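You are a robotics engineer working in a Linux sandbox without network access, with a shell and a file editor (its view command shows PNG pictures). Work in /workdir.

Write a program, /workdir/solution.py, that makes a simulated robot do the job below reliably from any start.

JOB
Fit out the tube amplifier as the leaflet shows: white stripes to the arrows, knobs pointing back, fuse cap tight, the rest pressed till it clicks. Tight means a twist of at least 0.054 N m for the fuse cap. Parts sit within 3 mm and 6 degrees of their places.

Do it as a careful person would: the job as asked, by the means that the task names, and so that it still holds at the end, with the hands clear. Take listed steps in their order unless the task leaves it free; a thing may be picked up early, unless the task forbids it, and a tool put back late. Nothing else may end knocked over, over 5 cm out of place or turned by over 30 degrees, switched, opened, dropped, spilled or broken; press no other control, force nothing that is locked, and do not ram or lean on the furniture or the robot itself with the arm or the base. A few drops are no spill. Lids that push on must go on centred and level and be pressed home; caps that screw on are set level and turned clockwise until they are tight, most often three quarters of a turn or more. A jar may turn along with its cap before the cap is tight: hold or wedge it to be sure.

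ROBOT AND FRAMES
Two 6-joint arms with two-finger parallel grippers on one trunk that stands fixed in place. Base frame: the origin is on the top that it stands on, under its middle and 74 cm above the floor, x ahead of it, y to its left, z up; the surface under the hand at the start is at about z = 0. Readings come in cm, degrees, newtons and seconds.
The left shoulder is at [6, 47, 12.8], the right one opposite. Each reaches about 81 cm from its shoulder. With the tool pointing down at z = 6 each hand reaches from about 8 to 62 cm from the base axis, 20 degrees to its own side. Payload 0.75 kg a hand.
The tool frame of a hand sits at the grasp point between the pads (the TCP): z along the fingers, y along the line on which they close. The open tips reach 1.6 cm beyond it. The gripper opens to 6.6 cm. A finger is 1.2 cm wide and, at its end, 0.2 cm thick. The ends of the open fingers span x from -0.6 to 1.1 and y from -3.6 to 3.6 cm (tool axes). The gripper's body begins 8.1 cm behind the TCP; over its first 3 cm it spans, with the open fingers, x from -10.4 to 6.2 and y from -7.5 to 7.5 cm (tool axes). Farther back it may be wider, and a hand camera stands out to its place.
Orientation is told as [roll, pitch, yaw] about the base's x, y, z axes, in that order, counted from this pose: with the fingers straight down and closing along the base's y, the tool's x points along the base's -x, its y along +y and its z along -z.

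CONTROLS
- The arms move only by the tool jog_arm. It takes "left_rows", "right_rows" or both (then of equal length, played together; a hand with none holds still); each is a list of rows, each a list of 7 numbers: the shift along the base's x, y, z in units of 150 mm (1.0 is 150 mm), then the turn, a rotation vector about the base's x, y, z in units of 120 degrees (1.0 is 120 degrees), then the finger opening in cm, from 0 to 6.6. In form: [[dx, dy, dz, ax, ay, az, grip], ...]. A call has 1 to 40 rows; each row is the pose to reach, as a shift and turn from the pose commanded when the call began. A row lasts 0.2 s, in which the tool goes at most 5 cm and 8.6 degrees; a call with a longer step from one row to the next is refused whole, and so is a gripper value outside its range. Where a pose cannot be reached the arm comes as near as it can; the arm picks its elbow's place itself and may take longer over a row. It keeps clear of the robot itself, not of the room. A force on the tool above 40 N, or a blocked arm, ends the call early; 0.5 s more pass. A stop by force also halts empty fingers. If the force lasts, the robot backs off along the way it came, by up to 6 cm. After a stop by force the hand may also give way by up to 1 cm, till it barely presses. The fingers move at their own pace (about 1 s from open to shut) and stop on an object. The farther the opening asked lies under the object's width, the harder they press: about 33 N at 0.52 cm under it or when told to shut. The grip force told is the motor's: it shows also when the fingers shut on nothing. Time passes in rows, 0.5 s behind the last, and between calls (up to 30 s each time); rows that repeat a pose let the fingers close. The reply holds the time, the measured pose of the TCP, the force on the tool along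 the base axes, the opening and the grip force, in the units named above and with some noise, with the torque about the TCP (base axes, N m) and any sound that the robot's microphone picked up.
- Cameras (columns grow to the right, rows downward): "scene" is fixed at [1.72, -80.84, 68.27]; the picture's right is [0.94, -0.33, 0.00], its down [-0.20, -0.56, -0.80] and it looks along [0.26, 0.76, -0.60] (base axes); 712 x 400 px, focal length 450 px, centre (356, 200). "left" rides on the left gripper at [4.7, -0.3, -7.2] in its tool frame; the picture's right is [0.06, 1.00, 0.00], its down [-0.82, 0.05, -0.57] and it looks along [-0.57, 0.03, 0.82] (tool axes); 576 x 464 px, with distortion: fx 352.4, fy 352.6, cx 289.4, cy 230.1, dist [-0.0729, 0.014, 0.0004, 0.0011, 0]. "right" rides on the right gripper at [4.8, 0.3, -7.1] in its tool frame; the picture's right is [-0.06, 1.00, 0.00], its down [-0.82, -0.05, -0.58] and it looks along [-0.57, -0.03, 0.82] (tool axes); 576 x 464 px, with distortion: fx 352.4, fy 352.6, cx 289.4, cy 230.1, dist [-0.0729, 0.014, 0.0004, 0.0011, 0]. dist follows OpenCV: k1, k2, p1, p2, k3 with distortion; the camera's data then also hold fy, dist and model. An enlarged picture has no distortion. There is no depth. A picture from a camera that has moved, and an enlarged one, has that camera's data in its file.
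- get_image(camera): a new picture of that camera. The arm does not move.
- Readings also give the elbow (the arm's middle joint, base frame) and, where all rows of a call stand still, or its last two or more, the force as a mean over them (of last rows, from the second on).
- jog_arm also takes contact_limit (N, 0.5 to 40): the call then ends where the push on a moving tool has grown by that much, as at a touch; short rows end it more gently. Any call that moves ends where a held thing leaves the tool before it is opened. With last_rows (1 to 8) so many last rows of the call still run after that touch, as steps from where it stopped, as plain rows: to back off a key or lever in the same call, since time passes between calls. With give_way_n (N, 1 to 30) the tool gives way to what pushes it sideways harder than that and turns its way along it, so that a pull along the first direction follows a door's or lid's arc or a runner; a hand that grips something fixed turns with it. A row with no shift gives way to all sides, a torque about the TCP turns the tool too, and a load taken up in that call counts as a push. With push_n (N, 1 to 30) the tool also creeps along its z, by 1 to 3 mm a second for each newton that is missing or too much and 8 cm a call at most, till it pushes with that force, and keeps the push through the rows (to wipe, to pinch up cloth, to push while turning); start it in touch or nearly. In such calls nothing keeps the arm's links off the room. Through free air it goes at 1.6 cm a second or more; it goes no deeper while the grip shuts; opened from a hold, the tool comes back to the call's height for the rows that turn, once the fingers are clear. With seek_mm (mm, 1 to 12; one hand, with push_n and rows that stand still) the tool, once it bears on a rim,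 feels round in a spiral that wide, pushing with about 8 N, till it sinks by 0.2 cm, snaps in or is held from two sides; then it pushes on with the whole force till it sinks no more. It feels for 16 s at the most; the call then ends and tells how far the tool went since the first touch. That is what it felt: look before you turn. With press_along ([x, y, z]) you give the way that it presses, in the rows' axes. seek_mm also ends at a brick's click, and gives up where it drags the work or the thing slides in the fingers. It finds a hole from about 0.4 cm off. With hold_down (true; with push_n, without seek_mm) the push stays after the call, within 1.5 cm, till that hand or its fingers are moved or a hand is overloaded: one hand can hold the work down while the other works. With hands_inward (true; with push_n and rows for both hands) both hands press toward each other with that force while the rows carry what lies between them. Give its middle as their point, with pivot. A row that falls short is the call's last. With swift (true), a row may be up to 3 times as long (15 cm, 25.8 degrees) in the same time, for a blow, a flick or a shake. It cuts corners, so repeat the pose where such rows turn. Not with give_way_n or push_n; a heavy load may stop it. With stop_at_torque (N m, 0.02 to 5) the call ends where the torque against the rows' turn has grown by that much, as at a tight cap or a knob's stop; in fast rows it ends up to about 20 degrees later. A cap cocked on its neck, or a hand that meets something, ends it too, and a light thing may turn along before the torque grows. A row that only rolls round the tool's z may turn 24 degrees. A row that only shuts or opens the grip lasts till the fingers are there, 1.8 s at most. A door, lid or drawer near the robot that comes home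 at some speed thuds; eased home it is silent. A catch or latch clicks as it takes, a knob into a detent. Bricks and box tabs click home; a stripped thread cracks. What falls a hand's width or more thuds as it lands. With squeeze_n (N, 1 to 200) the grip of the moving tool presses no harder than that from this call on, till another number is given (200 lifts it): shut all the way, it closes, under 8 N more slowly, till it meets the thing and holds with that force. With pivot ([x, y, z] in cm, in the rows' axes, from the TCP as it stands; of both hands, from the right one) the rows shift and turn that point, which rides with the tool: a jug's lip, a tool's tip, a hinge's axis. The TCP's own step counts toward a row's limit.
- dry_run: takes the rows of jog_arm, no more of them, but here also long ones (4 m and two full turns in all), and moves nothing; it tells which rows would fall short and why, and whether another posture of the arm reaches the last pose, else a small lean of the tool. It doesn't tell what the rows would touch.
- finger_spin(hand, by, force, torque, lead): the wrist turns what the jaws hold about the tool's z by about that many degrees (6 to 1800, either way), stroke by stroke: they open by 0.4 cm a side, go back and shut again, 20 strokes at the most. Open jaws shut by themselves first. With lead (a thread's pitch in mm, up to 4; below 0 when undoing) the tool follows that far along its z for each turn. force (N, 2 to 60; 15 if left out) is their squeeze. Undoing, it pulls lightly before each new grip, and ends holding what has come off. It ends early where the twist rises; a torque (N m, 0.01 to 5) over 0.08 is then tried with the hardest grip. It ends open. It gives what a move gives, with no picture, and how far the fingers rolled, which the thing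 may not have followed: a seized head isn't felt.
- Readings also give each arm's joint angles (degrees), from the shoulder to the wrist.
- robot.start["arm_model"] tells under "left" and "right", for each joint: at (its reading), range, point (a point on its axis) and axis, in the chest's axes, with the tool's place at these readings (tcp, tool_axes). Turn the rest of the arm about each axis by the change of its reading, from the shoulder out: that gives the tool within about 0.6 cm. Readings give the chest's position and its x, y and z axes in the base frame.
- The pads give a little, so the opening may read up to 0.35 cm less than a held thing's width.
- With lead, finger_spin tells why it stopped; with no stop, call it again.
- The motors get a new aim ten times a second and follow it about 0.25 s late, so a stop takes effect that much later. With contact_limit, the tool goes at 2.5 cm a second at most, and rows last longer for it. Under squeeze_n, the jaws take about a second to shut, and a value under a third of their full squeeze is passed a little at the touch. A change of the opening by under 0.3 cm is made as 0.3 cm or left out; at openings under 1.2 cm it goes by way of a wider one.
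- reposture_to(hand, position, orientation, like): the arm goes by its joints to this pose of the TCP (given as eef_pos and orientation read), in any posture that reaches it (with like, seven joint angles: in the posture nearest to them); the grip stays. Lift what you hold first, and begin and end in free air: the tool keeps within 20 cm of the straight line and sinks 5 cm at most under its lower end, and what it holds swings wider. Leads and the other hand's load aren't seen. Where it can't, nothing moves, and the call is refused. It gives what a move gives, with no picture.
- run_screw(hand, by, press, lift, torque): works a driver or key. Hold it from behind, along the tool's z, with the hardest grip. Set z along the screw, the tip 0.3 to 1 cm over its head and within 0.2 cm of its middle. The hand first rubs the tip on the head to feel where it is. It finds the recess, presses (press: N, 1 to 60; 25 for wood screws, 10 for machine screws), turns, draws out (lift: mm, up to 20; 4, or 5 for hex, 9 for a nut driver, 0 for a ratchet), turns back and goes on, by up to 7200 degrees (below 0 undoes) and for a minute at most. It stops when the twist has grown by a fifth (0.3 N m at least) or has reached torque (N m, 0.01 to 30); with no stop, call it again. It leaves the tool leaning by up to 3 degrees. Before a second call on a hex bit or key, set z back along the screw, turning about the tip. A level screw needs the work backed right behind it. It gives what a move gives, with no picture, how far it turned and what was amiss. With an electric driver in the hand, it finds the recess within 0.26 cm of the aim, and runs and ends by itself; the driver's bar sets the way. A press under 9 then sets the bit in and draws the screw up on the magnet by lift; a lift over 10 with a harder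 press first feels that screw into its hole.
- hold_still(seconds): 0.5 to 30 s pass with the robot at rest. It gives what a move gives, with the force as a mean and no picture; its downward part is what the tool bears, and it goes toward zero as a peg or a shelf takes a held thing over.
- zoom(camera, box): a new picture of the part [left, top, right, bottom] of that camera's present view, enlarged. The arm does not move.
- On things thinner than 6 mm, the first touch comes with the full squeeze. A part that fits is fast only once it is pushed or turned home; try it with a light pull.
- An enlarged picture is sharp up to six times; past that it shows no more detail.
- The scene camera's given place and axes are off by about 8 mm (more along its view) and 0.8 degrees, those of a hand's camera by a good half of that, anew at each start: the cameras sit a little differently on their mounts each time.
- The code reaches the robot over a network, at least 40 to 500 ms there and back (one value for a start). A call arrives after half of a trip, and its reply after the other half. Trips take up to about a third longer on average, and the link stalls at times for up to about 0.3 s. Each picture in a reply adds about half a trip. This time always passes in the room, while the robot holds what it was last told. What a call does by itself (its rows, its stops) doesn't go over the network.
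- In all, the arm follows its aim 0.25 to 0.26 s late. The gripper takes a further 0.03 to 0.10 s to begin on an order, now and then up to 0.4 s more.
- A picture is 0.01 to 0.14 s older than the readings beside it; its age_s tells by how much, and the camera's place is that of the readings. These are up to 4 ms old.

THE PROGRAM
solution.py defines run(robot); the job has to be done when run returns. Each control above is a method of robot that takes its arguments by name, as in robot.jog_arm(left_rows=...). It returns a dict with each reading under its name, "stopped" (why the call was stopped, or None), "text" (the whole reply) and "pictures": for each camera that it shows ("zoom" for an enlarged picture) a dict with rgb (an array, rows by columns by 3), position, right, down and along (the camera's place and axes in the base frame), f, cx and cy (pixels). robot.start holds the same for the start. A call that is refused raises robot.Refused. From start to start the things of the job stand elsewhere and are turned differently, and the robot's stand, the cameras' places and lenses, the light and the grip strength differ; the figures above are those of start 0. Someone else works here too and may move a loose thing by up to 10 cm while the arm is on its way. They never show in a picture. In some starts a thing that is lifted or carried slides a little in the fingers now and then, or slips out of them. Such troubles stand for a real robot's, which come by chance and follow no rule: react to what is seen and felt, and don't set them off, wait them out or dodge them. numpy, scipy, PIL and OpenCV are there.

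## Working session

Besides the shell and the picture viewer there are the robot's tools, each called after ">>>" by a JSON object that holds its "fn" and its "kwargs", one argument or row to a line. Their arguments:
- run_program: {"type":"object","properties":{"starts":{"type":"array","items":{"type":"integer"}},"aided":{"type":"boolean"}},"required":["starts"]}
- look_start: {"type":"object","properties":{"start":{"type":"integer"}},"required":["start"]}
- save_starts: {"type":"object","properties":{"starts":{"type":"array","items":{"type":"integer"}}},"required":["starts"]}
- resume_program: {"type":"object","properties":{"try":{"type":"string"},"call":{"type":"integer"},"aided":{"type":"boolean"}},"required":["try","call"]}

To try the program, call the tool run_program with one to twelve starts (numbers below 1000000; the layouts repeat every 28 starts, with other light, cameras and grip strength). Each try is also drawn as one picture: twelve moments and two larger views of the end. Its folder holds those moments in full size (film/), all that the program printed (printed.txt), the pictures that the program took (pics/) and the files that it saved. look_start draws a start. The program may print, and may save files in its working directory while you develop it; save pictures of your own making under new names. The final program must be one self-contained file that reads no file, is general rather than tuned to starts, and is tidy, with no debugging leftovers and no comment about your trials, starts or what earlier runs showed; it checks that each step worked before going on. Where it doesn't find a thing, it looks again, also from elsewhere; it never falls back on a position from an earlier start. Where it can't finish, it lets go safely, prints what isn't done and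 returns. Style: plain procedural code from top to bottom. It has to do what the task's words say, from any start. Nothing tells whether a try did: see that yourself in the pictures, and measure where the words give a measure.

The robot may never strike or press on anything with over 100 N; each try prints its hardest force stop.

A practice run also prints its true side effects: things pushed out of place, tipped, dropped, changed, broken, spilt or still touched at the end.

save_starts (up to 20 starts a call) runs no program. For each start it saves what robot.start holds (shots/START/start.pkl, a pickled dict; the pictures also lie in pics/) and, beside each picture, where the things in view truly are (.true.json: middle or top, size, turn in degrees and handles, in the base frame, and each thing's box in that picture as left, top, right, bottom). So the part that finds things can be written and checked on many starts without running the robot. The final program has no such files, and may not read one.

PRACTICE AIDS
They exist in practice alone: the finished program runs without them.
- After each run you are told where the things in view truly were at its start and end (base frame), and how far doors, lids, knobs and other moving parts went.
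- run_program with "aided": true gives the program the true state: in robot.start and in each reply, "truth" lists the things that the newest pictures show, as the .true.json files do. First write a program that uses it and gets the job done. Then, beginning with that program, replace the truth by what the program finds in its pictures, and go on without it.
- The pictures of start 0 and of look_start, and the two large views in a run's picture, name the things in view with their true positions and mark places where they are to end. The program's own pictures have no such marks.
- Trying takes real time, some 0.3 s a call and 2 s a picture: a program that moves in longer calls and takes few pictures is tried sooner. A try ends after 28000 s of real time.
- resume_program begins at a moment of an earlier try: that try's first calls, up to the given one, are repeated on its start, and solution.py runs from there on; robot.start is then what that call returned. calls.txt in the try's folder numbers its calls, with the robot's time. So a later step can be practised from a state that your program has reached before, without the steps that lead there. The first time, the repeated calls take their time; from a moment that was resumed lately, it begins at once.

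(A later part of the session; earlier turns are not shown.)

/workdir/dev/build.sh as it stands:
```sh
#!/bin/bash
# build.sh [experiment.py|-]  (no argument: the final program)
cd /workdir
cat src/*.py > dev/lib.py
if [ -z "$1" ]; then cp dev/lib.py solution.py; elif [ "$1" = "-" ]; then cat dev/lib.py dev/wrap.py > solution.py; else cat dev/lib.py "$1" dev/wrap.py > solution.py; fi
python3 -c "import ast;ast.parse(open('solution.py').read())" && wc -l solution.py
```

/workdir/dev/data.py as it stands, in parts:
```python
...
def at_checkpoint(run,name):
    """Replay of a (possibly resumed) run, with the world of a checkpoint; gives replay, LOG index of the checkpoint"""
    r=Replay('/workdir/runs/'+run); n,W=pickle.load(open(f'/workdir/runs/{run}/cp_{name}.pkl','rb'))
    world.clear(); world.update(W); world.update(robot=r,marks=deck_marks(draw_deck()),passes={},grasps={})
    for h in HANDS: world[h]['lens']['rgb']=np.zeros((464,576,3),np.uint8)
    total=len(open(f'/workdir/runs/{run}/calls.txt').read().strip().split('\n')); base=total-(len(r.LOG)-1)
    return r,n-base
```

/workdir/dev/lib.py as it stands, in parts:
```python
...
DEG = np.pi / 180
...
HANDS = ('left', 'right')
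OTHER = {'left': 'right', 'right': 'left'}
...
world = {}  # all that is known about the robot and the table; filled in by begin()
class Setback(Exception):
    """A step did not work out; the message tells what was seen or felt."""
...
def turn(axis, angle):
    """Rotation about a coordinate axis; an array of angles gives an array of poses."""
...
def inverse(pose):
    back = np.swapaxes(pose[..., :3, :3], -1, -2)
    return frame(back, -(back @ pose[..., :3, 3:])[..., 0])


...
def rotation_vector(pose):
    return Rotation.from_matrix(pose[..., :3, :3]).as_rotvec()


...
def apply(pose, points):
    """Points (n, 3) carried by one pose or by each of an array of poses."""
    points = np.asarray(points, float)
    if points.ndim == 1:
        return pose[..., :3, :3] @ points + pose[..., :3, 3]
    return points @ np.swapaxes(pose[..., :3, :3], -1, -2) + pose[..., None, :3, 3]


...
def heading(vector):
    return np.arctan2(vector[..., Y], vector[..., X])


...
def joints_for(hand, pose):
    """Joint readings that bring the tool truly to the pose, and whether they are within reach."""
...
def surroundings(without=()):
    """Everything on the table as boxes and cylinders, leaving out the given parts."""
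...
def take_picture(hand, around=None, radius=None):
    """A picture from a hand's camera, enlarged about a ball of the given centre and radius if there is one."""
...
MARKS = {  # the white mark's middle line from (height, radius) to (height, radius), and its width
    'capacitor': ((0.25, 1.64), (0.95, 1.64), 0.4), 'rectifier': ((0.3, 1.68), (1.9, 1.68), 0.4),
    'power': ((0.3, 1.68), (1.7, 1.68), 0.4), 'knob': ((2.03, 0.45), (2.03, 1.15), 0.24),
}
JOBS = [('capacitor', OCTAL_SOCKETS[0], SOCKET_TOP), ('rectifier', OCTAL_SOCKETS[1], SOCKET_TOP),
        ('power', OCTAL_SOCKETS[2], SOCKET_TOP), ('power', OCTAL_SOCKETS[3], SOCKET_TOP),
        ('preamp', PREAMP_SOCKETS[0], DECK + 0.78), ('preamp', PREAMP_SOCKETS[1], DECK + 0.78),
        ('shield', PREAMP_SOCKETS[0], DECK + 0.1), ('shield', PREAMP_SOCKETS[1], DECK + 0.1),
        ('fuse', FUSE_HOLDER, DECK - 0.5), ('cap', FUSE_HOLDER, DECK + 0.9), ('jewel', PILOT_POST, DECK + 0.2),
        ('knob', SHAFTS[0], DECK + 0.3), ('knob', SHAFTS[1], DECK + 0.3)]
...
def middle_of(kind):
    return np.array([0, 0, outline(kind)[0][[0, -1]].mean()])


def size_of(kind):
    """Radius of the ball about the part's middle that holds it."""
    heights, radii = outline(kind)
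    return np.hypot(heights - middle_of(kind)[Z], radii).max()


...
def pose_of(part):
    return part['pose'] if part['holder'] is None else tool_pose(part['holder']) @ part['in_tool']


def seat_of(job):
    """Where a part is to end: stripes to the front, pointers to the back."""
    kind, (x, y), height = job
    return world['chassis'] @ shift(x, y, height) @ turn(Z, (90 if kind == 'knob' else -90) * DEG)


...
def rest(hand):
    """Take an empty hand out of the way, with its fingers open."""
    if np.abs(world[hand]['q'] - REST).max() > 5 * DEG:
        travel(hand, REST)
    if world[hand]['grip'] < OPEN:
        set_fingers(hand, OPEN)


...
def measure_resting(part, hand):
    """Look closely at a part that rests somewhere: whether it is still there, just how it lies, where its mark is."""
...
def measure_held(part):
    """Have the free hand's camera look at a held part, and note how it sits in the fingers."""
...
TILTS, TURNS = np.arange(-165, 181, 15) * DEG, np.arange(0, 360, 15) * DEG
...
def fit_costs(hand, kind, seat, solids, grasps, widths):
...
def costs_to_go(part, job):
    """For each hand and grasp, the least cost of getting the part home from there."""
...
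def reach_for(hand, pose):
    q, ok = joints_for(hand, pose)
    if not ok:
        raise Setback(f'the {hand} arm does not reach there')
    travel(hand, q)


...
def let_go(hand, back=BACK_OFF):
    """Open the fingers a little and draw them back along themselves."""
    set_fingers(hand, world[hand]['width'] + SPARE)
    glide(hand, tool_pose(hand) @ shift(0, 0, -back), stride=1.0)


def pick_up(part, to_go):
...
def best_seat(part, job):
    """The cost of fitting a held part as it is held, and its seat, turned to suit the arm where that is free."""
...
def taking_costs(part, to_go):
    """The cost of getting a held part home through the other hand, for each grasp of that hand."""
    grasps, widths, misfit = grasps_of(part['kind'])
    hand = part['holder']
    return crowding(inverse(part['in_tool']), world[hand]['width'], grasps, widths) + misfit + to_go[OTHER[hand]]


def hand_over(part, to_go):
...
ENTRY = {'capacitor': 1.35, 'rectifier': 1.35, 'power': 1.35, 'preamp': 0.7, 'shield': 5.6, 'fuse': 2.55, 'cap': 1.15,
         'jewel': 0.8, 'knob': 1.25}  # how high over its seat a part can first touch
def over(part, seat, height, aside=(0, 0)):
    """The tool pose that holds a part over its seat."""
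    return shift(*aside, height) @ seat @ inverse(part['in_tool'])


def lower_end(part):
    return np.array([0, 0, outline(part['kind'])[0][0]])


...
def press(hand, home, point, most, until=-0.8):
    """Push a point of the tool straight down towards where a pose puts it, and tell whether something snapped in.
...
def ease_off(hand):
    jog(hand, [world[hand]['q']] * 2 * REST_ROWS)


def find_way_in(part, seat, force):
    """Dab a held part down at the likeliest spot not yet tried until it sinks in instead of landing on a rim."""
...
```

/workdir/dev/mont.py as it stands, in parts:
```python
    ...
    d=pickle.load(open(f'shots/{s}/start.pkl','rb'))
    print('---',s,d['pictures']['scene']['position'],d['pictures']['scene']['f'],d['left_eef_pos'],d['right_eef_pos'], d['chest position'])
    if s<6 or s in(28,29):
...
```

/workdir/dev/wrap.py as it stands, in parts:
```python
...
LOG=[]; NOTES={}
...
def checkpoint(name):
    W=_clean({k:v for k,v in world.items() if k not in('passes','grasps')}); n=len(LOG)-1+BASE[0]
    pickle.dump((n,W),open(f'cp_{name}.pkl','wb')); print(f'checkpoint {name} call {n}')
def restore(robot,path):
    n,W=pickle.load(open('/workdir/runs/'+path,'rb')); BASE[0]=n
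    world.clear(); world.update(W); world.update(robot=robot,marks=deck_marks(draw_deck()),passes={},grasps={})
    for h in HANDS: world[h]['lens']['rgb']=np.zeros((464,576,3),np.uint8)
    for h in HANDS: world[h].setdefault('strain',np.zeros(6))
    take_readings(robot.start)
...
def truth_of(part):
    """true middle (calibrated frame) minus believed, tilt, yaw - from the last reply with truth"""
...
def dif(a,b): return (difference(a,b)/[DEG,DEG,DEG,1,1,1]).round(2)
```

```bash
cd /workdir && cat src/11_planning.py src/12_handling.py src/13_seating.py
```

```text
# ---------------------------------------------------------------- choosing grasps
# A grasp is the tool's pose in the part's frame. Those of a kind form a grid: the height at which the
# pads meet the part, the tool's tilt away from coming down the axis, and its turn about the axis.

GRIP_HEIGHTS = {'capacitor': (2, 3.3, 4.6, 5.8), 'rectifier': (1.1, 5.7, 9.2), 'power': (1, 3.2, 4.8, 6.4),
                'preamp': (0.8, 1.6, 2.5, 3.4), 'shield': (0.9, 2.2, 3.6, 5), 'fuse': (0.4, 1.0, 1.6, 2.2, 2.8),
                'cap': (1.3, 2.1), 'jewel': (0.95,), 'knob': (1.5,)}
TILTS, TURNS = np.arange(-165, 181, 15) * DEG, np.arange(0, 360, 15) * DEG
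SPARE = 1.2  # how much wider than a part the fingers open
HAND_OVER_COST, SET_DOWN_COST, HOPELESS = 2.5, 3.0, 1000.0


def grasps_of(kind):
    """All grasps of a kind, the widths that they grip, and how ill they suit the part itself."""
    if kind not in world['grasps']:
        height, tilt, azimuth = grid(GRIP_HEIGHTS[kind], TILTS, TURNS)
        radius = radius_at(kind, height)
        beyond = np.clip(radius - 0.45, 0.25, 0.8)
        grasps = turn(Z, azimuth) @ shift(0, 0, height) @ turn(Y, np.pi + tilt) @ shift(0, 0, beyond - FINGER_TIP)
        cost = np.zeros(len(grasps))
        for i in range(0, len(grasps), len(TURNS)):
            gap = gap_between(carry(grasps[i], gripper_balls(2 * radius[i])), part_balls(kind))
            body = gap_between(carry(grasps[i], BODY_BALLS), part_balls(kind))
            cost[i:i + len(TURNS)] = 0 if gap > -0.12 and body > 0.8 else HOPELESS
        world['grasps'][kind] = grasps, 2 * radius, cost
    return world['grasps'][kind]


def reach_costs(hand, tools, widths, solids, moves):
    """The cost of having the open hand at each tool pose and at each of the moves' (n, 3) offsets from it."""
    q, ok = joints_for(hand, tools)
    gap, margin = np.full(len(tools), 4.0), joint_margin(q)
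    for move in [np.zeros(3)] + moves:
        moved, reached = joints_for(hand, shift(*move.T) @ tools)
        ok &= reached & (np.abs(moved - q).max(-1) < 45 * DEG)
        margin = np.minimum(margin, joint_margin(moved))
        for width in np.unique(widths):
            some = np.flatnonzero(ok & (widths == width))
            if len(some):
                gap[some] = np.minimum(gap[some], clearance(hand, moved[some], solids, width + SPARE, other=False))
        ok &= gap > 0.12
    awkward = np.maximum(1 - margin / (12 * DEG), 0) + np.maximum(1 - q[:, 4] / (30 * DEG), 0)
    return np.where(ok & (margin > 2 * DEG), 0.4 / np.maximum(gap, 0.1) + awkward, HOPELESS)


def pick_costs(hand, kind, pose, solids, grasps, widths):
    tools = pose @ grasps
    back, up = -tools[:, :3, Z], np.array([0, 0, 1.0])
    closing, lean = np.abs(tools[:, Z, Y]), angle_between(back, up)
    cost = np.full(len(tools), HOPELESS)
    some = (closing < 0.3) & (lean < 92 * DEG)
    cost[some] = reach_costs(hand, tools[some], widths[some], solids, [2 * back[some], 5 * back[some], 4 * up])
    return cost + 2 * closing + 0.5 * lean ** 2


def fit_costs(hand, kind, seat, solids, grasps, widths):
    tools = seat @ grasps
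    back, up = -tools[:, :3, Z], np.array([0, 0, 1.0])
    lean = angle_between(back, up)
    cost = np.full(len(tools), HOPELESS)
    some = lean < MOST_LEAN.get(kind, 92) * DEG
    rise = (6 if kind == 'shield' else 3) * up
    cost[some] = reach_costs(hand, tools[some], widths[some], solids, [rise / 2, rise, 3 * back[some]])
    return cost + 1.5 * lean ** 2


MOST_LEAN = {'cap': 10}


def crowding(grasp, width, grasps, widths):
    """The cost of passing a part from one grasp to each of the others."""
    giver, gap = carry(grasp, gripper_balls(width + SPARE / 2)), np.zeros(len(grasps))
    for other in np.unique(widths):
        gap[widths == other] = gap_between(carry(grasps[widths == other], gripper_balls(other + SPARE / 2)), giver)
    return np.where(gap > 0.3, HAND_OVER_COST + 0.8 / np.maximum(gap, 0.1), HOPELESS)


def passing_costs(kind):
    """The cost of passing a part from each of its grasps to each other one."""
    if kind not in world['passes']:
        grasps, widths, misfit = grasps_of(kind)
        costs = np.full((len(grasps), len(grasps)), HOPELESS, np.float16)
        for first in np.flatnonzero(misfit == 0)[::len(TURNS)]:
            row = (crowding(grasps[first], widths[first], grasps, widths) + misfit).reshape(-1, len(TURNS))
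            costs[first:first + len(TURNS)] = [np.roll(row, step, 1).ravel() for step in range(len(TURNS))]
        world['passes'] = {kind: costs}
    return world['passes'][kind]


def any_turn(costs):
    """For each grasp, the least cost of those that differ from it only by a turn about the part's axis."""
    return np.repeat(costs.reshape(-1, len(TURNS)).min(1), len(TURNS))


def costs_to_go(part, job):
    """For each hand and grasp, the least cost of getting the part home from there."""
    kind, solids = part['kind'], surroundings(without=[part])
    grasps, widths, misfit = grasps_of(kind)
    to_go = {hand: fit_costs(hand, kind, seat_of(job), solids, grasps, widths) + misfit for hand in HANDS}
    if kind not in MARKS:
        to_go = {hand: any_turn(to_go[hand]) for hand in HANDS}
    for _ in range(3):
        for hand in HANDS:
            useful = to_go[OTHER[hand]] < HOPELESS
            if useful.any():
                to_go[hand] = np.minimum(to_go[hand], (passing_costs(kind)[:, useful] + np.float32(to_go[OTHER[hand]][useful])).min(1))
    return to_go


def meeting(giver, held, taken, kind, widths):
    """A pose in free air at which one hand can take a part over from the other, or None."""
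    count, taker, solids = 2500, OTHER[giver], surroundings()
    poses = frame(Rotation.random(count, RANDOM).as_matrix(), RANDOM.uniform((18, -12, 18), (46, 12, 36), (count, 3)))
    poses = poses @ shift(*-middle_of(kind))
    stances = [(giver, held, widths[0]), (taker, taken, widths[1])]
    stances += [(hand, grasp @ shift(0, 0, -6), width) for hand, grasp, width in stances]
    q, ok = zip(*(joints_for(hand, poses @ grasp) for hand, grasp, _ in stances))
    q = np.array(q)
    ease = np.minimum(joint_margin(q).min(0), q[..., 4].min(0) - 15 * DEG)
    some = np.flatnonzero(np.all(ok, 0) & (ease > 4 * DEG) & (np.abs(q[:2] - q[2:]).max((0, 2)) < 40 * DEG))
    cost = 0.08 * poses[:, Z, 3] - 3 * np.minimum(ease, 20 * DEG) + 0.15 * length(q[:2] - REST).sum(0)
    some = some[np.argsort(cost[some])[:60]]
    if len(some) == 0:
        return None
    balls = [arm_balls(hand, joints[some], width + SPARE) for (hand, _, width), joints in zip(stances, q)]
    clear = gap_to_solids(carry(poses[some], part_balls(kind)), solids) > 2.5
    for i, (hand, _, width) in enumerate(stances):
        clear &= clearance(hand, q[i][some], solids, width + SPARE, other=False) > 2
        clear &= gap_between(balls[i][:, -ARM_BALL_COUNT:], balls[1 - i % 2]) > 1.5
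    return poses[some[clear][0]] if clear.any() else None


# ---------------------------------------------------------------- handling

BACK_OFF = 5.0
PADS = np.array([0, 0, 1.0])  # where the fingers bear on a part, in the tool frame


def centred(in_tool):
    """A part's pose in the tool frame once the pads have squared it up between them."""
    axis, spot = in_tool[:3, Z], apply(in_tool, (0, 0, apply(inverse(in_tool), PADS)[Z]))
    square = nudge(np.r_[np.cross(axis, unit(axis * (1, 0, 1))), 0, 0, 0])
    return shift(spot[X], 0, spot[Z]) @ square @ shift(*-spot) @ in_tool


def reach_for(hand, pose):
    q, ok = joints_for(hand, pose)
    if not ok:
        raise Setback(f'the {hand} arm does not reach there')
    travel(hand, q)


def ease_to(hand, goal, stride=0.8):
    """Go a short way in a straight line and settle there; meeting anything is a setback."""
    reply = glide(hand, goal, stride)
    if reply['stopped'] or settle(hand, goal, within=0.08, tries=3) > 0.4:
        raise Setback(f'the {hand} hand met something on its way')


def close_on(hand, part, grasp, width):
    """Go up to a part, make sure of its pose with the hand's own camera, and shut the fingers on it."""
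    kind, pose = part['kind'], pose_of(part)
    set_fingers(hand, width + SPARE)
    reach_for(hand, pose @ grasp @ shift(0, 0, -BACK_OFF))
    picture = take_picture(hand, apply(pose, middle_of(kind)), size_of(kind) + 1)
    freedom = free_on_top(0.1) if part['holder'] is None else free_in_fingers(tool_pose(part['holder']), 0.05)
    seen, fit = fit_edges(kind, pose, [picture], freedom, surroundings(without=[part]))
    print('  relook', kind, round(fit, 2), difference(pose, seen)[3:].round(2))
    if fit < 0.4:
        raise Setback(f'the {kind} is not where it was')
    ease_to(hand, seen @ grasp @ shift(0, 0, -2.5))
    ease_to(hand, seen @ grasp)
    held = set_fingers(hand, 0)
    print('  width', held, width)
    if not -0.6 < held - width < 0.6:
        set_fingers(hand, width + SPARE)
        glide(hand, seen @ grasp @ shift(0, 0, -BACK_OFF))
        raise Setback(f'the fingers shut to {held:.1f} cm, which is not the {kind}')
    part.update(holder=hand, in_tool=centred(inverse(tool_pose(hand)) @ seen))


def let_go(hand, back=BACK_OFF):
    """Open the fingers a little and draw them back along themselves."""
    set_fingers(hand, world[hand]['width'] + SPARE)
    glide(hand, tool_pose(hand) @ shift(0, 0, -back), stride=1.0)


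def pick_up(part, to_go):
    kind, solids = part['kind'], surroundings(without=[part])
    grasps, widths, misfit = grasps_of(kind)
    costs = np.array([pick_costs(hand, kind, part['pose'], solids, grasps, widths) + misfit + to_go[hand] for hand in HANDS])
    side, best = np.unravel_index(costs.argmin(), costs.shape)
    if costs[side, best] >= HOPELESS:
        raise Setback(f'there is no way to take the {kind}')
    hand = HANDS[side]
    print('  pick', hand, describe(kind, best), costs[side, best].round(1))
    rest(OTHER[hand])
    close_on(hand, part, grasps[best], widths[best])
    glide(hand, shift(0, 0, 4) @ tool_pose(hand), stride=0.8)


def describe(kind, i):
    return '/'.join(f'{a[i]:.3g}' for a in grid(GRIP_HEIGHTS[kind], TILTS / DEG, TURNS / DEG))


def best_seat(part, job):
    """The cost of fitting a held part as it is held, and its seat, turned to suit the arm where that is free."""
    kind, hand = part['kind'], part['holder']
    turns = turn(Z, np.zeros(1) if kind in MARKS else TURNS)
    widths = np.full(len(turns), world[hand]['width'])
    costs = fit_costs(hand, kind, seat_of(job), surroundings(), turns @ inverse(part['in_tool']), widths)
    return costs.min(), seat_of(job) @ turns[costs.argmin()]


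def taking_costs(part, to_go):
    """The cost of getting a held part home through the other hand, for each grasp of that hand."""
    grasps, widths, misfit = grasps_of(part['kind'])
    hand = part['holder']
    return crowding(inverse(part['in_tool']), world[hand]['width'], grasps, widths) + misfit + to_go[OTHER[hand]]


def hand_over(part, to_go):
    kind, giver = part['kind'], part['holder']
    taker, (grasps, widths, _) = OTHER[giver], grasps_of(kind)
    for measured in (False, True):
        costs = taking_costs(part, to_go)
        for best in np.argsort(costs)[:12]:
            place = meeting(giver, inverse(part['in_tool']), grasps[best], kind, (world[giver]['width'], widths[best]))
            if place is not None and costs[best] < HOPELESS:
                break
        else:
            raise Setback(f'there is no way to hand the {kind} over')
        rest(taker)
        reach_for(giver, place @ inverse(part['in_tool']))
        if not measured:
            before = pose_of(part)
            print('  held', measure_held(part), difference(before, pose_of(part)) / [DEG, DEG, DEG, 1, 1, 1])
    print('  pass', taker, describe(kind, best), costs[best].round(1), place[:3, 3])
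    close_on(taker, part, grasps[best], widths[best])
    let_go(giver, 6)
    rest(giver)


# ---------------------------------------------------------------- seating

ENTRY = {'capacitor': 1.35, 'rectifier': 1.35, 'power': 1.35, 'preamp': 0.7, 'shield': 5.6, 'fuse': 2.55, 'cap': 1.15,
         'jewel': 0.8, 'knob': 1.25}  # how high over its seat a part can first touch


def over(part, seat, height, aside=(0, 0)):
    """The tool pose that holds a part over its seat."""
    return shift(*aside, height) @ seat @ inverse(part['in_tool'])


def lower_end(part):
    return np.array([0, 0, outline(part['kind'])[0][0]])


def from_seat(part, seat):
    """How far the lower end of a part is from where it is to be."""
    return apply(pose_of(part), lower_end(part)) - apply(seat, lower_end(part))


def press(hand, home, point, most, until=-0.8):
    """Push a point of the tool straight down towards where a pose puts it, and tell whether something snapped in.

    It stops at the snap, at the force `most` or at the height `until`, and leaves the push on.
    """
    arm, snapped, trace = world[hand], False, []
    for _ in range(45):
        now = apply(tool_pose(hand), point)
        height, push = now[Z] - apply(home, point)[Z], arm['force'][Z]
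        trace.append(f'{height:.2f}:{push:.0f}' + ('' if length((now - apply(home, point))[:2]) < 0.1 else f'({length((now - apply(home, point))[:2]):.2f})'))
        if snapped or push > most or height < until:
            break
        step, more = (0.08, 3.0) if push > 4 else (np.clip((height - until) / 4, 0.25, 0.8), 0.0)
        strain = arm['strain'] + strain_for(hand, now, np.array([0, 0, -more]))
        reply = jog(hand, [joints_for(hand, shift(0, 0, height - step) @ home)[0]] * REST_ROWS, strain)
        snapped = 'snap' in reply.get('heard', '')
        if reply['stopped']:
            break
    print('  ', ' '.join(trace))
    return snapped


def ease_off(hand):
    jog(hand, [world[hand]['q']] * 2 * REST_ROWS)


def find_way_in(part, seat, force):
    """Dab a held part down at the likeliest spot not yet tried until it sinks in instead of landing on a rim."""
    hand, entry, end = part['holder'], ENTRY[part['kind']], apply(part['in_tool'], lower_end(part))
    spots = np.c_[(*grid(np.arange(-0.4, 0.41, 0.04), np.arange(-0.4, 0.41, 0.04)),)]
    caught = np.exp(-(length(spots[:, None] - spots) / 0.12) ** 2)
    belief = (1 + (length(spots) / 0.13) ** 2) ** -2
    for _ in range(20):
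        aside = spots[(caught @ belief).argmax()]
        settle(hand, over(part, seat, entry + 0.25, aside), 0.07, end, tries=4)
        snapped = press(hand, over(part, seat, 0, aside), end, force, entry - 0.3)
        off = from_seat(part, seat)
        if snapped or off[Z] < entry - 0.18:
            return off[:2], snapped
        belief = belief * (1 - 0.85 * np.exp(-(length(spots - off[:2]) / 0.12) ** 2))
        glide(hand, over(part, seat, entry + 0.25, off[:2]))
    raise Setback(f"the {part['kind']} does not find its way in")
```

```bash
cd /workdir && cat dev/wrap.py dev/e8.py dev/data.py dev/fake.py
```

```text
# ======== development harness ========
import pickle, time, traceback, os
np.set_printoptions(precision=2, suppress=True, linewidth=200)
LOG=[]; NOTES={}
def _strip(r): return {k:({c:{a:b for a,b in p.items() if a!='rgb'} for c,p in v.items()} if k=='pictures' else v) for k,v in r.items()}
class Proxy:
    def __init__(s,robot):
        s._r=robot; s.start=robot.start; s.Refused=robot.Refused; LOG.append(('start',{},_strip(robot.start))); s.truth={}
        s._note(robot.start)
    def _note(s,r): s.last=r
    def __getattr__(s,name):
        def call(**kw):
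            try: r=getattr(s._r,name)(**kw)
            except s.Refused as e:
                print('REFUSED',name,str(e)[:300]); LOG.append((name,kw,str(e))); raise
            LOG.append((name,kw,_strip(r))); s._note(r)
            if name not in('get_image','zoom','dry_run'):
                extra=[l for l in r['text'].split('\n') if l.strip() and not l.startswith(('left_','right_','chest','time_s','right joints','left joints','stops so far','stopped in'))]
                if extra or r['stopped']: print(f'  [{len(LOG)-1} {name}]',r['stopped'],' | '.join(extra)[:400])
            return r
        return call
def _clean(x):
    if isinstance(x,dict): return {k:_clean(v) for k,v in x.items() if k not in('robot','plan','marks') and not (isinstance(v,np.ndarray) and v.size>20000)}
    if isinstance(x,(list,tuple)): return [_clean(v) for v in x]
    return x
_main=globals().get('experiment') or run
def run(robot):
    t=time.process_time()
    try: _main(Proxy(robot))
    except Exception: print(traceback.format_exc()[-1500:])
    finally:
        pickle.dump((LOG,_clean(world),_clean(NOTES)),open('log.pkl','wb')); print('calls',len(LOG),'cpu %.0f'%(time.process_time()-t))
BASE=[0]
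def checkpoint(name):
    W=_clean({k:v for k,v in world.items() if k not in('passes','grasps')}); n=len(LOG)-1+BASE[0]
    pickle.dump((n,W),open(f'cp_{name}.pkl','wb')); print(f'checkpoint {name} call {n}')
def restore(robot,path):
    n,W=pickle.load(open('/workdir/runs/'+path,'rb')); BASE[0]=n
    world.clear(); world.update(W); world.update(robot=robot,marks=deck_marks(draw_deck()),passes={},grasps={})
    for h in HANDS: world[h]['lens']['rgb']=np.zeros((464,576,3),np.uint8)
    for h in HANDS: world[h].setdefault('strain',np.zeros(6))
    take_readings(robot.start)
TRUE={'capacitor':'filter','rectifier':'brown','power':'black','preamp':'small','shield':'tube shield','cap':'fuse cap','jewel':'pilot','knob':'pointer','fuse':'glass fuse'}
def truth_of(part):
    """true middle (calibrated frame) minus believed, tilt, yaw - from the last reply with truth"""
    ch=None; hit=None
    for e in LOG[::-1]:
        if not isinstance(e[2],dict): continue
        for t in e[2].get('truth') or []:
            if 'chassis' in t['name'] and ch is None: ch=t
        if hit is None:
            c=[t for t in e[2].get('truth') or [] if t['name'].startswith(TRUE[part['kind']])]
            if c: hit=c
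        if ch and hit: break
    if not(ch and hit): return None
    W=world['chassis']@shift(-.1,.3,0)@inverse(shift(*ch['centre'][:2],0)@turn(Z,ch['yaw']*DEG)); mid=apply(pose_of(part),middle_of(part['kind']))
    t=min(hit,key=lambda t:length(apply(W,t['centre'])-mid))
    return f"{(apply(W,t['centre'])-mid).round(2)} t{t['tilt']} y{t['yaw']:.0f}"
def state(part,seat,tag=''):
    h=part['holder']; p=inverse(seat)@pose_of(part); r=LOG[-1][2]
    print(f'{tag} pos {p[:3,3]} rot {(rotation_vector(p)/DEG).round(1)} F {world[h]["force"]@seat[:3,:3]} w {world[h]["width"]}')
def dif(a,b): return (difference(a,b)/[DEG,DEG,DEG,1,1,1]).round(2)
def trial(n):
    job=JOBS[n]; kind=job[0]; print('==',n,kind)
    part=[p for p in world['parts'] if p['kind']==kind and not p['fitted']][0]
    h='left' if part['pose'][Y,3]>0 else 'right'; rest(OTHER[h])
    print('  rest fit',round(measure_resting(part,h),2),truth_of(part))
    to_go=costs_to_go(part,job)
    pick_up(part,to_go)
    for _ in range(3):
        cost,seat=best_seat(part,job)
        if cost<taking_costs(part,to_go).min(): break
        hand_over(part,to_go)
    hand=part['holder']; arm=world[hand]; cost,seat=best_seat(part,job)
    reach_for(hand,over(part,seat,ENTRY[kind]+1.4))
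    before=pose_of(part)
    print('  held',measure_held(part),dif(before,pose_of(part)),truth_of(part))
    if kind not in MARKS: seat=best_seat(part,job)[1]
    checkpoint(f'hover{n}')
    if kind=='cap': raise Setback('cap')
    aside,snapped=find_way_in(part,seat,6 if kind=='fuse' else 11)
    if not snapped: press(hand,over(part,seat,0,aside),apply(part['in_tool'],lower_end(part)),6 if kind=='fuse' else 32)
    ease_off(hand); take_picture(OTHER[hand],apply(seat,middle_of(kind)),size_of(kind)+1)
    part.update(holder=None,pose=seat,fitted=True)
    let_go(hand,3)
    take_picture(OTHER[hand],apply(seat,middle_of(kind)),size_of(kind)+1); print('  end',truth_of(part))
    for hh in HANDS: rest(hh)
def experiment(robot):
    restore(robot,'025_start0/cp_job5.pkl')
    for n in (6,8,10,11,12,0,1,2,3,9):
        checkpoint(f'job{n}')
        try: trial(n)
        except Setback as e:
            print('SETBACK',e)
            if 'left the tool' not in str(e): return
            for p in world['parts']:
                if p['holder']: world['parts'].remove(p); break
            for hh in HANDS: rest(hh)
from fake import *
RUNS=['013_start0','013_start3']+['014_start%d'%n for n in (1,4,6,9,11,12,21,22,24)]
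KIND={'fil':'capacitor','bro':'rectifier','bla':'power','sma':'preamp','tub':'shield','fus':'cap','pil':'jewel','poi':'knob','gla':'fuse','dri':'block','amp':'amp'}
def opened(run):
    r=Replay('/workdir/runs/'+run); r.restore(); T=r.N['truth']
    ch=[t for t in T if 'chassis' in t['name']][0]
    W=world['chassis']@inverse(shift(*ch['centre'][:2],0)@turn(Z,ch['yaw']*DEG))
    for t in T: t['at']=apply(W,t['centre']); t['kind']='leaflet' if 'leaf' in t['name'] else KIND[t['name'][:3]]
    return r,T
def at_checkpoint(run,name):
    """Replay of a (possibly resumed) run, with the world of a checkpoint; gives replay, LOG index of the checkpoint"""
    r=Replay('/workdir/runs/'+run); n,W=pickle.load(open(f'/workdir/runs/{run}/cp_{name}.pkl','rb'))
    world.clear(); world.update(W); world.update(robot=r,marks=deck_marks(draw_deck()),passes={},grasps={})
    for h in HANDS: world[h]['lens']['rgb']=np.zeros((464,576,3),np.uint8)
    total=len(open(f'/workdir/runs/{run}/calls.txt').read().strip().split('\n')); base=total-(len(r.LOG)-1)
    return r,n-base
"""offline robots: Ideal (kinematics only) and Replay (recorded replies)"""
import pickle, cv2, glob, numpy as np, sys, time
sys.path.insert(0,'/workdir/dev')
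import lib
from lib import *
np.set_printoptions(precision=2,suppress=True,linewidth=190)
def load(run):
    LOG,W,N=pickle.load(open(run+'/log.pkl','rb')); return LOG,W,N
def rgbs(run):
    return sorted(f for f in glob.glob(run+'/pics/*.png') if not f.split('/')[-1].startswith('000_'))
def picfiles(run,LOG):
    F=sorted(rgbs(run),key=lambda f:int(f.split('/')[-1].split('_')[0])); I=[i for i,e in enumerate(LOG) if e[0] in('get_image','zoom') and isinstance(e[2],dict)]
    return dict(zip(I,F[len(F)-len(I):]))
class Refused(Exception): pass
class Replay:
    Refused=Refused
    def __init__(s,run):
        s.LOG,s.W,s.N=load(run); s.i=0; s.F=picfiles(run,s.LOG); s.start=s.LOG[0][2]
        for c,p in s.start.get('pictures',{}).items():
            f=glob.glob(f'{run}/pics/000_{c}.png'); p['rgb']=cv2.imread(f[0])[:,:,::-1].copy() if f else np.zeros((464,576,3),np.uint8)
    def reply(s,i):
        r=s.LOG[i][2]
        if i in s.F: r=dict(r,pictures={c:dict(p,rgb=cv2.imread(s.F[i])[:,:,::-1].copy()) for c,p in r['pictures'].items()})
        return r
    def __getattr__(s,name):
        def call(**kw):
            s.i+=1
            if s.i>=len(s.LOG) or s.LOG[s.i][0]!=name: raise SystemExit(f'replay diverges at {s.i}: {name}')
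            if isinstance(s.LOG[s.i][2],str): raise Refused(s.LOG[s.i][2])
            return s.reply(s.i)
        return call
    def restore(s):
        """calibrated world as at the end of the run"""
        begin(s)
        for k,v in s.W.items():
            if k in HANDS: world[k].update({a:b for a,b in v.items() if a!='lens'})
            else: world[k]=v
    def picture(s,i):
        j=i
        while s.LOG[j][0] in('get_image','zoom','dry_run') or isinstance(s.LOG[j][2],str): j-=1
        take_readings(s.LOG[j][2]); s.i=i-1; e=s.LOG[i]
        p=take_picture(e[1]['camera']) if e[0]=='get_image' else take_picture(e[1]['camera'],np.zeros(3),1)
        p['index']=i; return p
class Ideal:
    Refused=Refused
    def __init__(s,n=0):
        s.start=pickle.load(open(f'/workdir/shots/{n}/start.pkl','rb')); s.state=dict(s.start); s.calls=0; s.rows=0
    def jog_arm(s,**kw):
        s.calls+=1
        for h in HANDS:
            rows=kw.get(h+'_rows')
            if not rows: continue
            R=np.array([[0]*7]+rows); s.rows+=len(rows); assert len(rows)<=40
            rot=Rotation.from_rotvec(R[:,3:6]*120*DEG)
            assert length(np.diff(R[:,:3],axis=0)).max()*15<=5 and (rot[1:]*rot[:-1].inv()).magnitude().max()<8.6*DEG,'step too long'
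            T=links(h,world[h]['q'])[2]; T=frame(rot[-1].as_matrix()@T[:3,:3],T[:3,3]+R[-1,:3]*15)
            q=joints_for(h,T)[0]; q7=np.insert(q*JOINT_SIGN[h]/DEG,2,0)
            s.state.update({h+'_joint angles':q7,h+'_eef_pos':T[:3,3],h+'_orientation':Rotation.from_matrix((T@FINGERS_DOWN)[:3,:3]).as_euler('xyz',degrees=True),h+'_width':R[-1,6]})
        return dict(s.state,stopped=None)
    def get_image(s,camera):
        C=camera_pose(camera,world[camera]['q'])
        return {'pictures':{camera:dict(s.start['pictures'][camera],position=C[:3,3],right=C[:3,0],down=C[:3,1],along=C[:3,2])}}
```

View /workdir/start0/pics/000_scene.png

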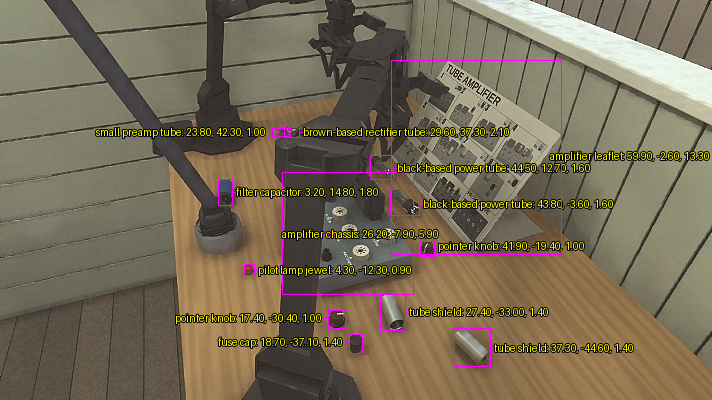

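```bash
cd /workdir && ls runs | tail -8; ls runs/028_start0 runs/028_start0/pics | head -80; tail -30 runs/028_start0/printed.txt | cut -c1-300; cat dev/viz.py dev/mt.py
```

```text
021_start0
022_start0
023_start0
024_start0
025_start0
026_start0
027_start0
028_start0
runs/028_start0:
calls.txt
cp_hover6.pkl
cp_hover8.pkl
cp_job6.pkl
cp_job8.pkl
film
film.png
log.pkl
pics
printed.txt
solution.py

runs/028_start0/pics:
234_zoom.json
234_zoom.png
236_zoom.json
236_zoom.png
240_zoom.json
240_zoom.png
255_zoom.json
255_zoom.png
259_zoom.json
259_zoom.png
260_zoom.json
260_zoom.png
285_zoom.json
285_zoom.png
288_zoom.json
288_zoom.png
301_zoom.json
301_zoom.png
303_zoom.json
303_zoom.png
307_zoom.json
307_zoom.png
320_zoom.json
320_zoom.png
322_zoom.json
322_zoom.png
323_zoom.json
323_zoom.png
333_zoom.json
333_zoom.png
337_zoom.json
337_zoom.png
checkpoint job6 call 189
== 6 shield
  rest fit 0.65 [-0.17  0.02  0.04] t90 y-74
  pick right 3.6/-45/0 2.6
  relook shield 0.69 [ 0.12  0.05 -0.01]
  width 2.77 2.8
  held (0.72, None) [-1.11  0.67 -1.1  -0.03 -0.12 -0.96] [ 0.05 -0.06  0.11] t1 y-165
checkpoint hover6 call 216
   5.90:-1(0.12) 5.88:-0 5.91:0 5.68:0 5.47:1(0.18) 5.12:1
  [48 jog_arm] None heard: snap
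   5.12:1 4.20:2 3.32:1(0.11) 2.51:2(0.10) 1.47:2 0.78:2 0.61:5(0.13) 0.07:3 0.03:12(0.13) 0.02:14(0.11) -0.00:16 -0.02:21 -0.10:21(0.23)
  end [ 0.1  0.1 -0.1] t0 y-149
checkpoint job8 call 251
== 8 fuse
  rest fit 0.78 [0.25 0.09 0.06] t0 y-90
  pick left 2.8/30/15 2.7
  relook fuse 0.75 [-0.01  0.12  0.01]
  width 0.49 0.6123077964495439
  held (0.74, None) [-0.68 -0.83 -0.53  0.17  0.02  0.14] [-0.11  0.05 -0.05] t1 y44
checkpoint hover8 call 274
  [86 jog_arm] None left hand out of reach, approached as far as the arm can: row 7 (row 7: the arm is stretched; short by 0.2 cm and 4.0 degrees)
   0.86:1(9.53)
   0.86:1 0.54:2 0.55:4 0.56:4(0.16) 0.55:8(0.16)
  end [-0.3  9.6  0.5] t1 y119
  [100 jog_arm] stopped in row 24 (left hand): the arm was blocked; the commanded pose is now the measured one 
SETBACK the left arm was stopped: stopped in row 24 (left hand): the arm was blocked; the commanded pose is now the measured one
calls 101 cpu 13
from data import *
def overlay(p,kind,pose,gain=1.3,crop=None,solids=()):
    im=np.clip(p['rgb']*gain,0,255).astype(np.uint8).copy()
    pts,_=contour(kind,apply(inverse(pose),p['pose'][:3,3])); pts=apply(pose,pts); ok=in_sight(p,pts,solids); px=project(p,pts)
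    c=project(p,apply(pose,middle_of(kind))); h=p['f']*(size_of(kind)+.5)/length(apply(pose,middle_of(kind))-p['pose'][:3,3]); N=crop or 430; k=N/2/h
    im=cv2.warpAffine(im,np.array([[k,0,N/2-k*c[0]],[0,k,N/2-k*c[1]]]),(N,N),flags=cv2.INTER_CUBIC); px=(px-c)*k+N/2
    for a,o in zip(px,ok): cv2.circle(im,tuple((a*8).round().astype(int)),8,(0,255,0) if o else (255,0,255),-1,cv2.LINE_AA,3)
    return im
def sheet(ims,cols,f='/workdir/view/a.png'):
    ims=list(ims)+[ims[0]*0]*(-len(ims)%cols)
    cv2.imwrite(f,np.vstack([np.hstack(ims[i:i+cols]) for i in range(0,len(ims),cols)])[:,:,::-1])
def deck_overlay(p,im=None):
    im=np.clip(p['rgb']*1.3,0,255).astype(np.uint8).copy() if im is None else im
    a=np.arange(0,360,10)*DEG
    rings=[(x,y,SOCKET_TOP,1.64) for x,y in OCTAL_SOCKETS]+[(x,y,DECK+.78,1.23) for x,y in PREAMP_SOCKETS]+[(*FUSE_HOLDER,DECK+2.04,.63),(*PILOT_POST,DECK+1,.5)]+[(*s,DECK+1.535,.3) for s in SHAFTS]
    for x,y,z,r in rings:
        P=apply(world['chassis'],np.c_[x+r*np.cos(a),y+r*np.sin(a),z+0*a])
        if apply(inverse(p['pose']),P)[:,2].min()<1: continue
        for q in project(p,P):
            if abs(q).max()<3000: cv2.circle(im,tuple((q*8).round().astype(int)),8,(255,255,0),-1,cv2.LINE_AA,3)
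    return im
def full_overlay(p,kind,pose):
    im=deck_overlay(p)
    pts,_=contour(kind,apply(inverse(pose),p['pose'][:3,3])); pts=apply(pose,pts); ok=in_sight(p,pts)
    for a,o in zip(project(p,pts),ok): cv2.circle(im,tuple((a*8).round().astype(int)),8,(0,255,0) if o else (255,0,255),-1,cv2.LINE_AA,3)
    return cv2.resize(im,(576,464))
import sys, cv2, numpy as np
# usage: mt.py out cols [-r] [-s scale] files
a=sys.argv[1:]; out=a[0]; cols=int(a[1]); a=a[2:]
rot=False; sc=1
while a[0].startswith('-'):
    if a[0]=='-r': rot=True; a=a[1:]
    elif a[0]=='-s': sc=float(a[1]); a=a[2:]
ims=[cv2.imread(f) for f in a]
if rot: ims=[i[::-1,::-1] for i in ims]
if sc!=1: ims=[cv2.resize(i,None,fx=sc,fy=sc,interpolation=cv2.INTER_AREA if sc<1 else cv2.INTER_CUBIC) for i in ims]
H=max(i.shape[0] for i in ims); W=max(i.shape[1] for i in ims)
rows=(len(ims)+cols-1)//cols
M=np.zeros((rows*H,cols*W,3),np.uint8)
for k,i in enumerate(ims):
    y,x=k//cols*H,k%cols*W
    M[y:y+i.shape[0],x:x+i.shape[1]]=i
    cv2.putText(M,a[k].split('/')[-1][:-4],(x+3,y+14),0,0.5,(0,255,255),1)
cv2.imwrite(out,M)
```

```bash
cd /workdir && cat > dev/t36.py <<'E'
from data import *
r,i=at_checkpoint('028_start0','hover8')
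part=[p for p in world['parts'] if p['holder']][0]; h=part['holder']
print(h,world[h]['q']/DEG, pose_of(part)[:3,3], seat_of(JOBS[8])[:3,3])
turns=turn(Z,TURNS)
c=fit_costs(h,'fuse',seat_of(JOBS[8]),surroundings(),turns@inverse(part['in_tool']),np.full(24,.5)); print(c)
print(rotation_vector(inverse(seat_of(JOBS[8]))@pose_of(part))/DEG)
print(joints_for(h,seat_of(JOBS[8])@turns[c.argmin()]@inverse(part['in_tool']))[0]/DEG)
for e in r.LOG[i:i+8]: print(e[0],e[2].get('left_eef_pos'),e[2].get('left_joint angles'),e[2]['text'][-200:].replace('\n','|') if 0 else '')
E
cd dev && OMP_NUM_THREADS=1 python3 t36.py
```

```text
left [-82.38  51.45  32.23  10.92  66.16 158.42] [ 19.14 -19.16   9.45] [ 19.11 -18.98   4.7 ]
[1000.38 1000.38 1000.38 1000.38 1000.38 1000.38 1000.38 1000.38 1000.38 1000.38 1000.38 1000.38 1000.38 1000.38 1000.38 1000.38 1000.38 1000.38 1000.38 1000.38 1000.38 1000.38 1000.38
 1000.38]
[  0.53   1.54 -76.13]
[-87.8   68.37  10.88  29.18 103.58  85.19]
zoom None None 
jog_arm [18.1, -17.23, 10.65] [86.4, 60.5, 0.0, 19.0, -23.8, 81.1, -127.6] 
jog_arm [17.41, -10.07, 8.8] [88.1, 62.3, 0.0, 18.5, -29.4, 102.5, -84.6] 
jog_arm [17.67, -10.23, 9.85] [87.8, 62.5, 0.0, 15.9, -29.0, 103.4, -84.5] 
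jog_arm [17.65, -10.25, 8.97] [87.8, 64.1, 0.0, 14.4, -29.0, 103.9, -85.1] 
jog_arm [17.57, -10.21, 8.64] [88.0, 64.1, 0.0, 15.2, -29.5, 103.7, -85.0] 
jog_arm [17.59, -10.32, 8.66] [87.9, 64.7, 0.0, 13.8, -29.2, 104.0, -85.3] 
jog_arm [17.65, -10.41, 8.67] [87.8, 64.6, 0.0, 14.0, -29.2, 103.7, -85.3] 
```

```bash
cd /workdir && cp -r src backup/src_2 && cat > dev/e10.py <<'E'
def keep_turn(part,job):
    seat=seat_of(job)
    return seat if part['kind'] in MARKS else seat@turn(Z,heading((inverse(seat)@pose_of(part))[:3,X]))
def finish(n,part):
    job=JOBS[n]; kind=job[0]; hand=part['holder']; seat=keep_turn(part,job)
    aside,snapped=find_way_in(part,seat,6 if kind=='fuse' else 11)
    if not snapped: press(hand,over(part,seat,0,aside),apply(part['in_tool'],lower_end(part)),6 if kind=='fuse' else 32)
    ease_off(hand); take_picture(OTHER[hand],apply(seat,middle_of(kind)),size_of(kind)+1)
    part.update(holder=None,pose=seat,fitted=True)
    let_go(hand,3)
    take_picture(OTHER[hand],apply(seat,middle_of(kind)),size_of(kind)+1); print('  end',truth_of(part))
    for hh in HANDS: rest(hh)
def trial(n):
    job=JOBS[n]; kind=job[0]; print('==',n,kind)
    part=[p for p in world['parts'] if p['kind']==kind and not p['fitted']][0]
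    h='left' if part['pose'][Y,3]>0 else 'right'; rest(OTHER[h])
    print('  rest fit',round(measure_resting(part,h),2),truth_of(part))
    to_go=costs_to_go(part,job)
    pick_up(part,to_go)
    for _ in range(3):
        cost,seat=best_seat(part,job)
        if cost<taking_costs(part,to_go).min(): break
        hand_over(part,to_go)
    hand=part['holder']; arm=world[hand]; cost,seat=best_seat(part,job); print('  seat cost',cost)
    reach_for(hand,over(part,seat,ENTRY[kind]+1.4))
    before=pose_of(part)
    print('  held',measure_held(part),dif(before,pose_of(part)),truth_of(part))
    checkpoint(f'hover{n}')
    if kind=='cap': raise Setback('cap')
    finish(n,part)
def experiment(robot):
    restore(robot,'028_start0/cp_hover8.pkl')
    finish(8,[p for p in world['parts'] if p['holder']][0])
    for n in (10,11,12,9):
        checkpoint(f'job{n}')
        try: trial(n)
        except Setback as e:
            print('SETBACK',e)
            if 'left the tool' not in str(e): return
            for p in world['parts']:
                if p['holder']: world['parts'].remove(p); break
            for hh in HANDS: rest(hh)
E
dev/build.sh dev/e10.py
```

```text
1891 solution.py
```

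>>> {"fn": "resume_program", "kwargs": {
  "try": "028_start0",
  "call": 274,
  "aided": true
}}

```text
start 0: the program ran to its end; ended at 1024 s after 206 calls; force stops 1, the hardest at 40 N; side effects: none; picture: runs/029_start0/film.png
truly, at the start (base frame, cm): amplifier chassis middle [26.2, -7.9, 5.9], turned -90.0 degrees; filter capacitor middle [3.2, 14.8, 1.8], turned 171.0 degrees; brown-based rectifier tube middle [29.6, 37.3, 2.1], turned -75.0 degrees; black-based power tube middle [44.5, 12.7, 1.6], turned 1.0 degrees; black-based power tube middle [43.8, -3.6, 1.6], turned -173.0 degrees; small preamp tube middle [23.8, 42.3, 1.0], turned 7.0 degrees; small preamp tube middle [42.8, 29.4, 1.0], turned 47.0 degrees; tube shield middle [27.4, -33.0, 1.4], turned 84.0 degrees; tube shield middle [37.3, -44.6, 1.4], turned -74.0 degrees; fuse cap middle [18.7, -37.1, 1.4], turned 50.0 degrees; pilot lamp jewel middle [4.3, -12.3, 0.9], turned 55.0 degrees; pointer knob middle [41.9, -19.4, 1.0], turned 128.0 degrees; pointer knob middle [17.4, -30.4, 1.0], turned -108.0 degrees; drilled tube block middle [29.0, 24.5, 1.0], turned -90.0 degrees; amplifier leaflet middle [59.9, -2.6, 13.3], turned -89.0 degrees
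truly, at the end (base frame, cm): amplifier chassis middle [26.2, -7.9, 5.9], turned -90.0 degrees; filter capacitor middle [3.2, 14.8, 1.8], turned 171.0 degrees; brown-based rectifier tube middle [29.6, 37.3, 2.1], turned -75.0 degrees; black-based power tube middle [44.5, 12.7, 1.6], turned 1.0 degrees; black-based power tube middle [43.8, -3.6, 1.6], turned -173.0 degrees; small preamp tube middle [23.8, 42.3, 1.0], turned 7.0 degrees; tube shield middle [27.4, -33.0, 1.4], turned 84.0 degrees; tube shield middle [26.0, 4.9, 8.2], turned -149.0 degrees; fuse cap middle [18.7, -37.1, 1.4], turned 50.0 degrees; pointer knob middle [19.6, 3.7, 6.8], turned -87.0 degrees; pointer knob middle [19.6, -3.9, 6.6], turned -89.0 degrees; drilled tube block middle [29.0, 24.5, 1.0], turned -90.0 degrees
0.89 [ 0.03  0.   -0.  ]
  width 1.86 1.9
  seat cost 0.5795767932733449
  held (0.77, None) [0.82 0.08 0.06 0.09 0.19 0.07] [0.01 0.14 0.01] t0 y82
checkpoint hover10 call 326
   1.06:0 0.70:1 0.42:2
  [62 jog_arm] None heard: snap
   0.42:2 0.12:7 0.12:7 0.11:13 0.01:16
  end [-0.    0.1  -0.02] t0 y82
checkpoint job11 call 347
== 11 knob
  rest fit 0.81 [-0.07 -0.03 -0.02] t0 y128
  pick right 1.5/0/105 0.9
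  relook knob 0.85 [ 0.06  0.04 -0.  ]
  width 2.35 2.310000746153272
  seat cost 0.3716945091001773
  held (0.74, 8.5) [ 2.   -2.06  9.19 -0.06 -0.33  0.1 ] [ 0.18  0.23 -0.12] t1 y-83
checkpoint hover11 call 378
   1.38:0 1.37:1 1.27:3(0.12) 1.26:2(0.12) 1.28:2(0.10) 1.18:7(0.17) 1.15:6(0.13) 0.77:7(0.14)
  [122 jog_arm] stopped in row 4 (right hand): the force on the tool passed its limit at 40 N (the readings are from after the stop); the commanded pose is now the measured one 
   0.77:7 0.76:11 0.75:16 0.75:19 0.74:23 0.72:28 0.72:31
  end [0.1 0.2 0.3] t0 y-87
  [129 jog_arm] None left hand out of reach, approached as far as the arm can: row 10 (row 10: the arm would meet the robot's body; short by 2.3 cm and 4.0 degrees)
checkpoint job12 call 410
== 12 knob
  rest fit 0.82 [-0.16  0.13 -0.06] t0 y-108
  pick right 1.5/0/30 0.8
  relook knob 0.84 [-0.02  0.   -0.01]
  width 2.37 2.310000746153272
  seat cost 0.3650691084227232
  held (0.78, -0.1) [-1.13  1.36  0.   -0.16  0.05  0.04] [ 0.12  0.15 -0.01] t0 y-89
checkpoint hover12 call 438
   1.50:-0(0.17) 1.34:1 1.19:1 0.98:1 0.71:1
  [178 jog_arm] None heard: snap
   0.71:1 0.35:4 0.33:7 0.30:13 0.30:15 0.30:20 0.17:24
  end [0.1 0.1 0.1] t0 y-89
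checkpoint job9 call 464
== 9 cap
  rest fit 0.75 [-0.18  0.09  0.03] t0 y50
  pick right 2.1/0/270 0.6
  relook cap 0.78 [-0.01 -0.06 -0.02]
  [203 jog_arm] None right hand out of reach, approached as far as the arm can: row 2 (row 2: the arm would meet the robot's body; short by 0.7 cm and 0.0 degrees)
  [204 jog_arm] None right hand out of reach, approached as far as the arm can: row 1 (row 1: the arm would meet the robot's body; short by 1.0 cm and 1.0 degrees)
  [205 jog_arm] None right hand out of reach, approached as far as the arm can: row 1 (row 1: the arm would meet the robot's body; short by 0.9 cm and 0.0 degrees)
  [206 jog_arm] None right hand out of reach, approached as far as the arm can: row 1 (row 1: the arm would meet the robot's body; short by 0.9 cm and 0.0 degrees)
SETBACK the right hand met something on its way
calls 207 cpu 10
```

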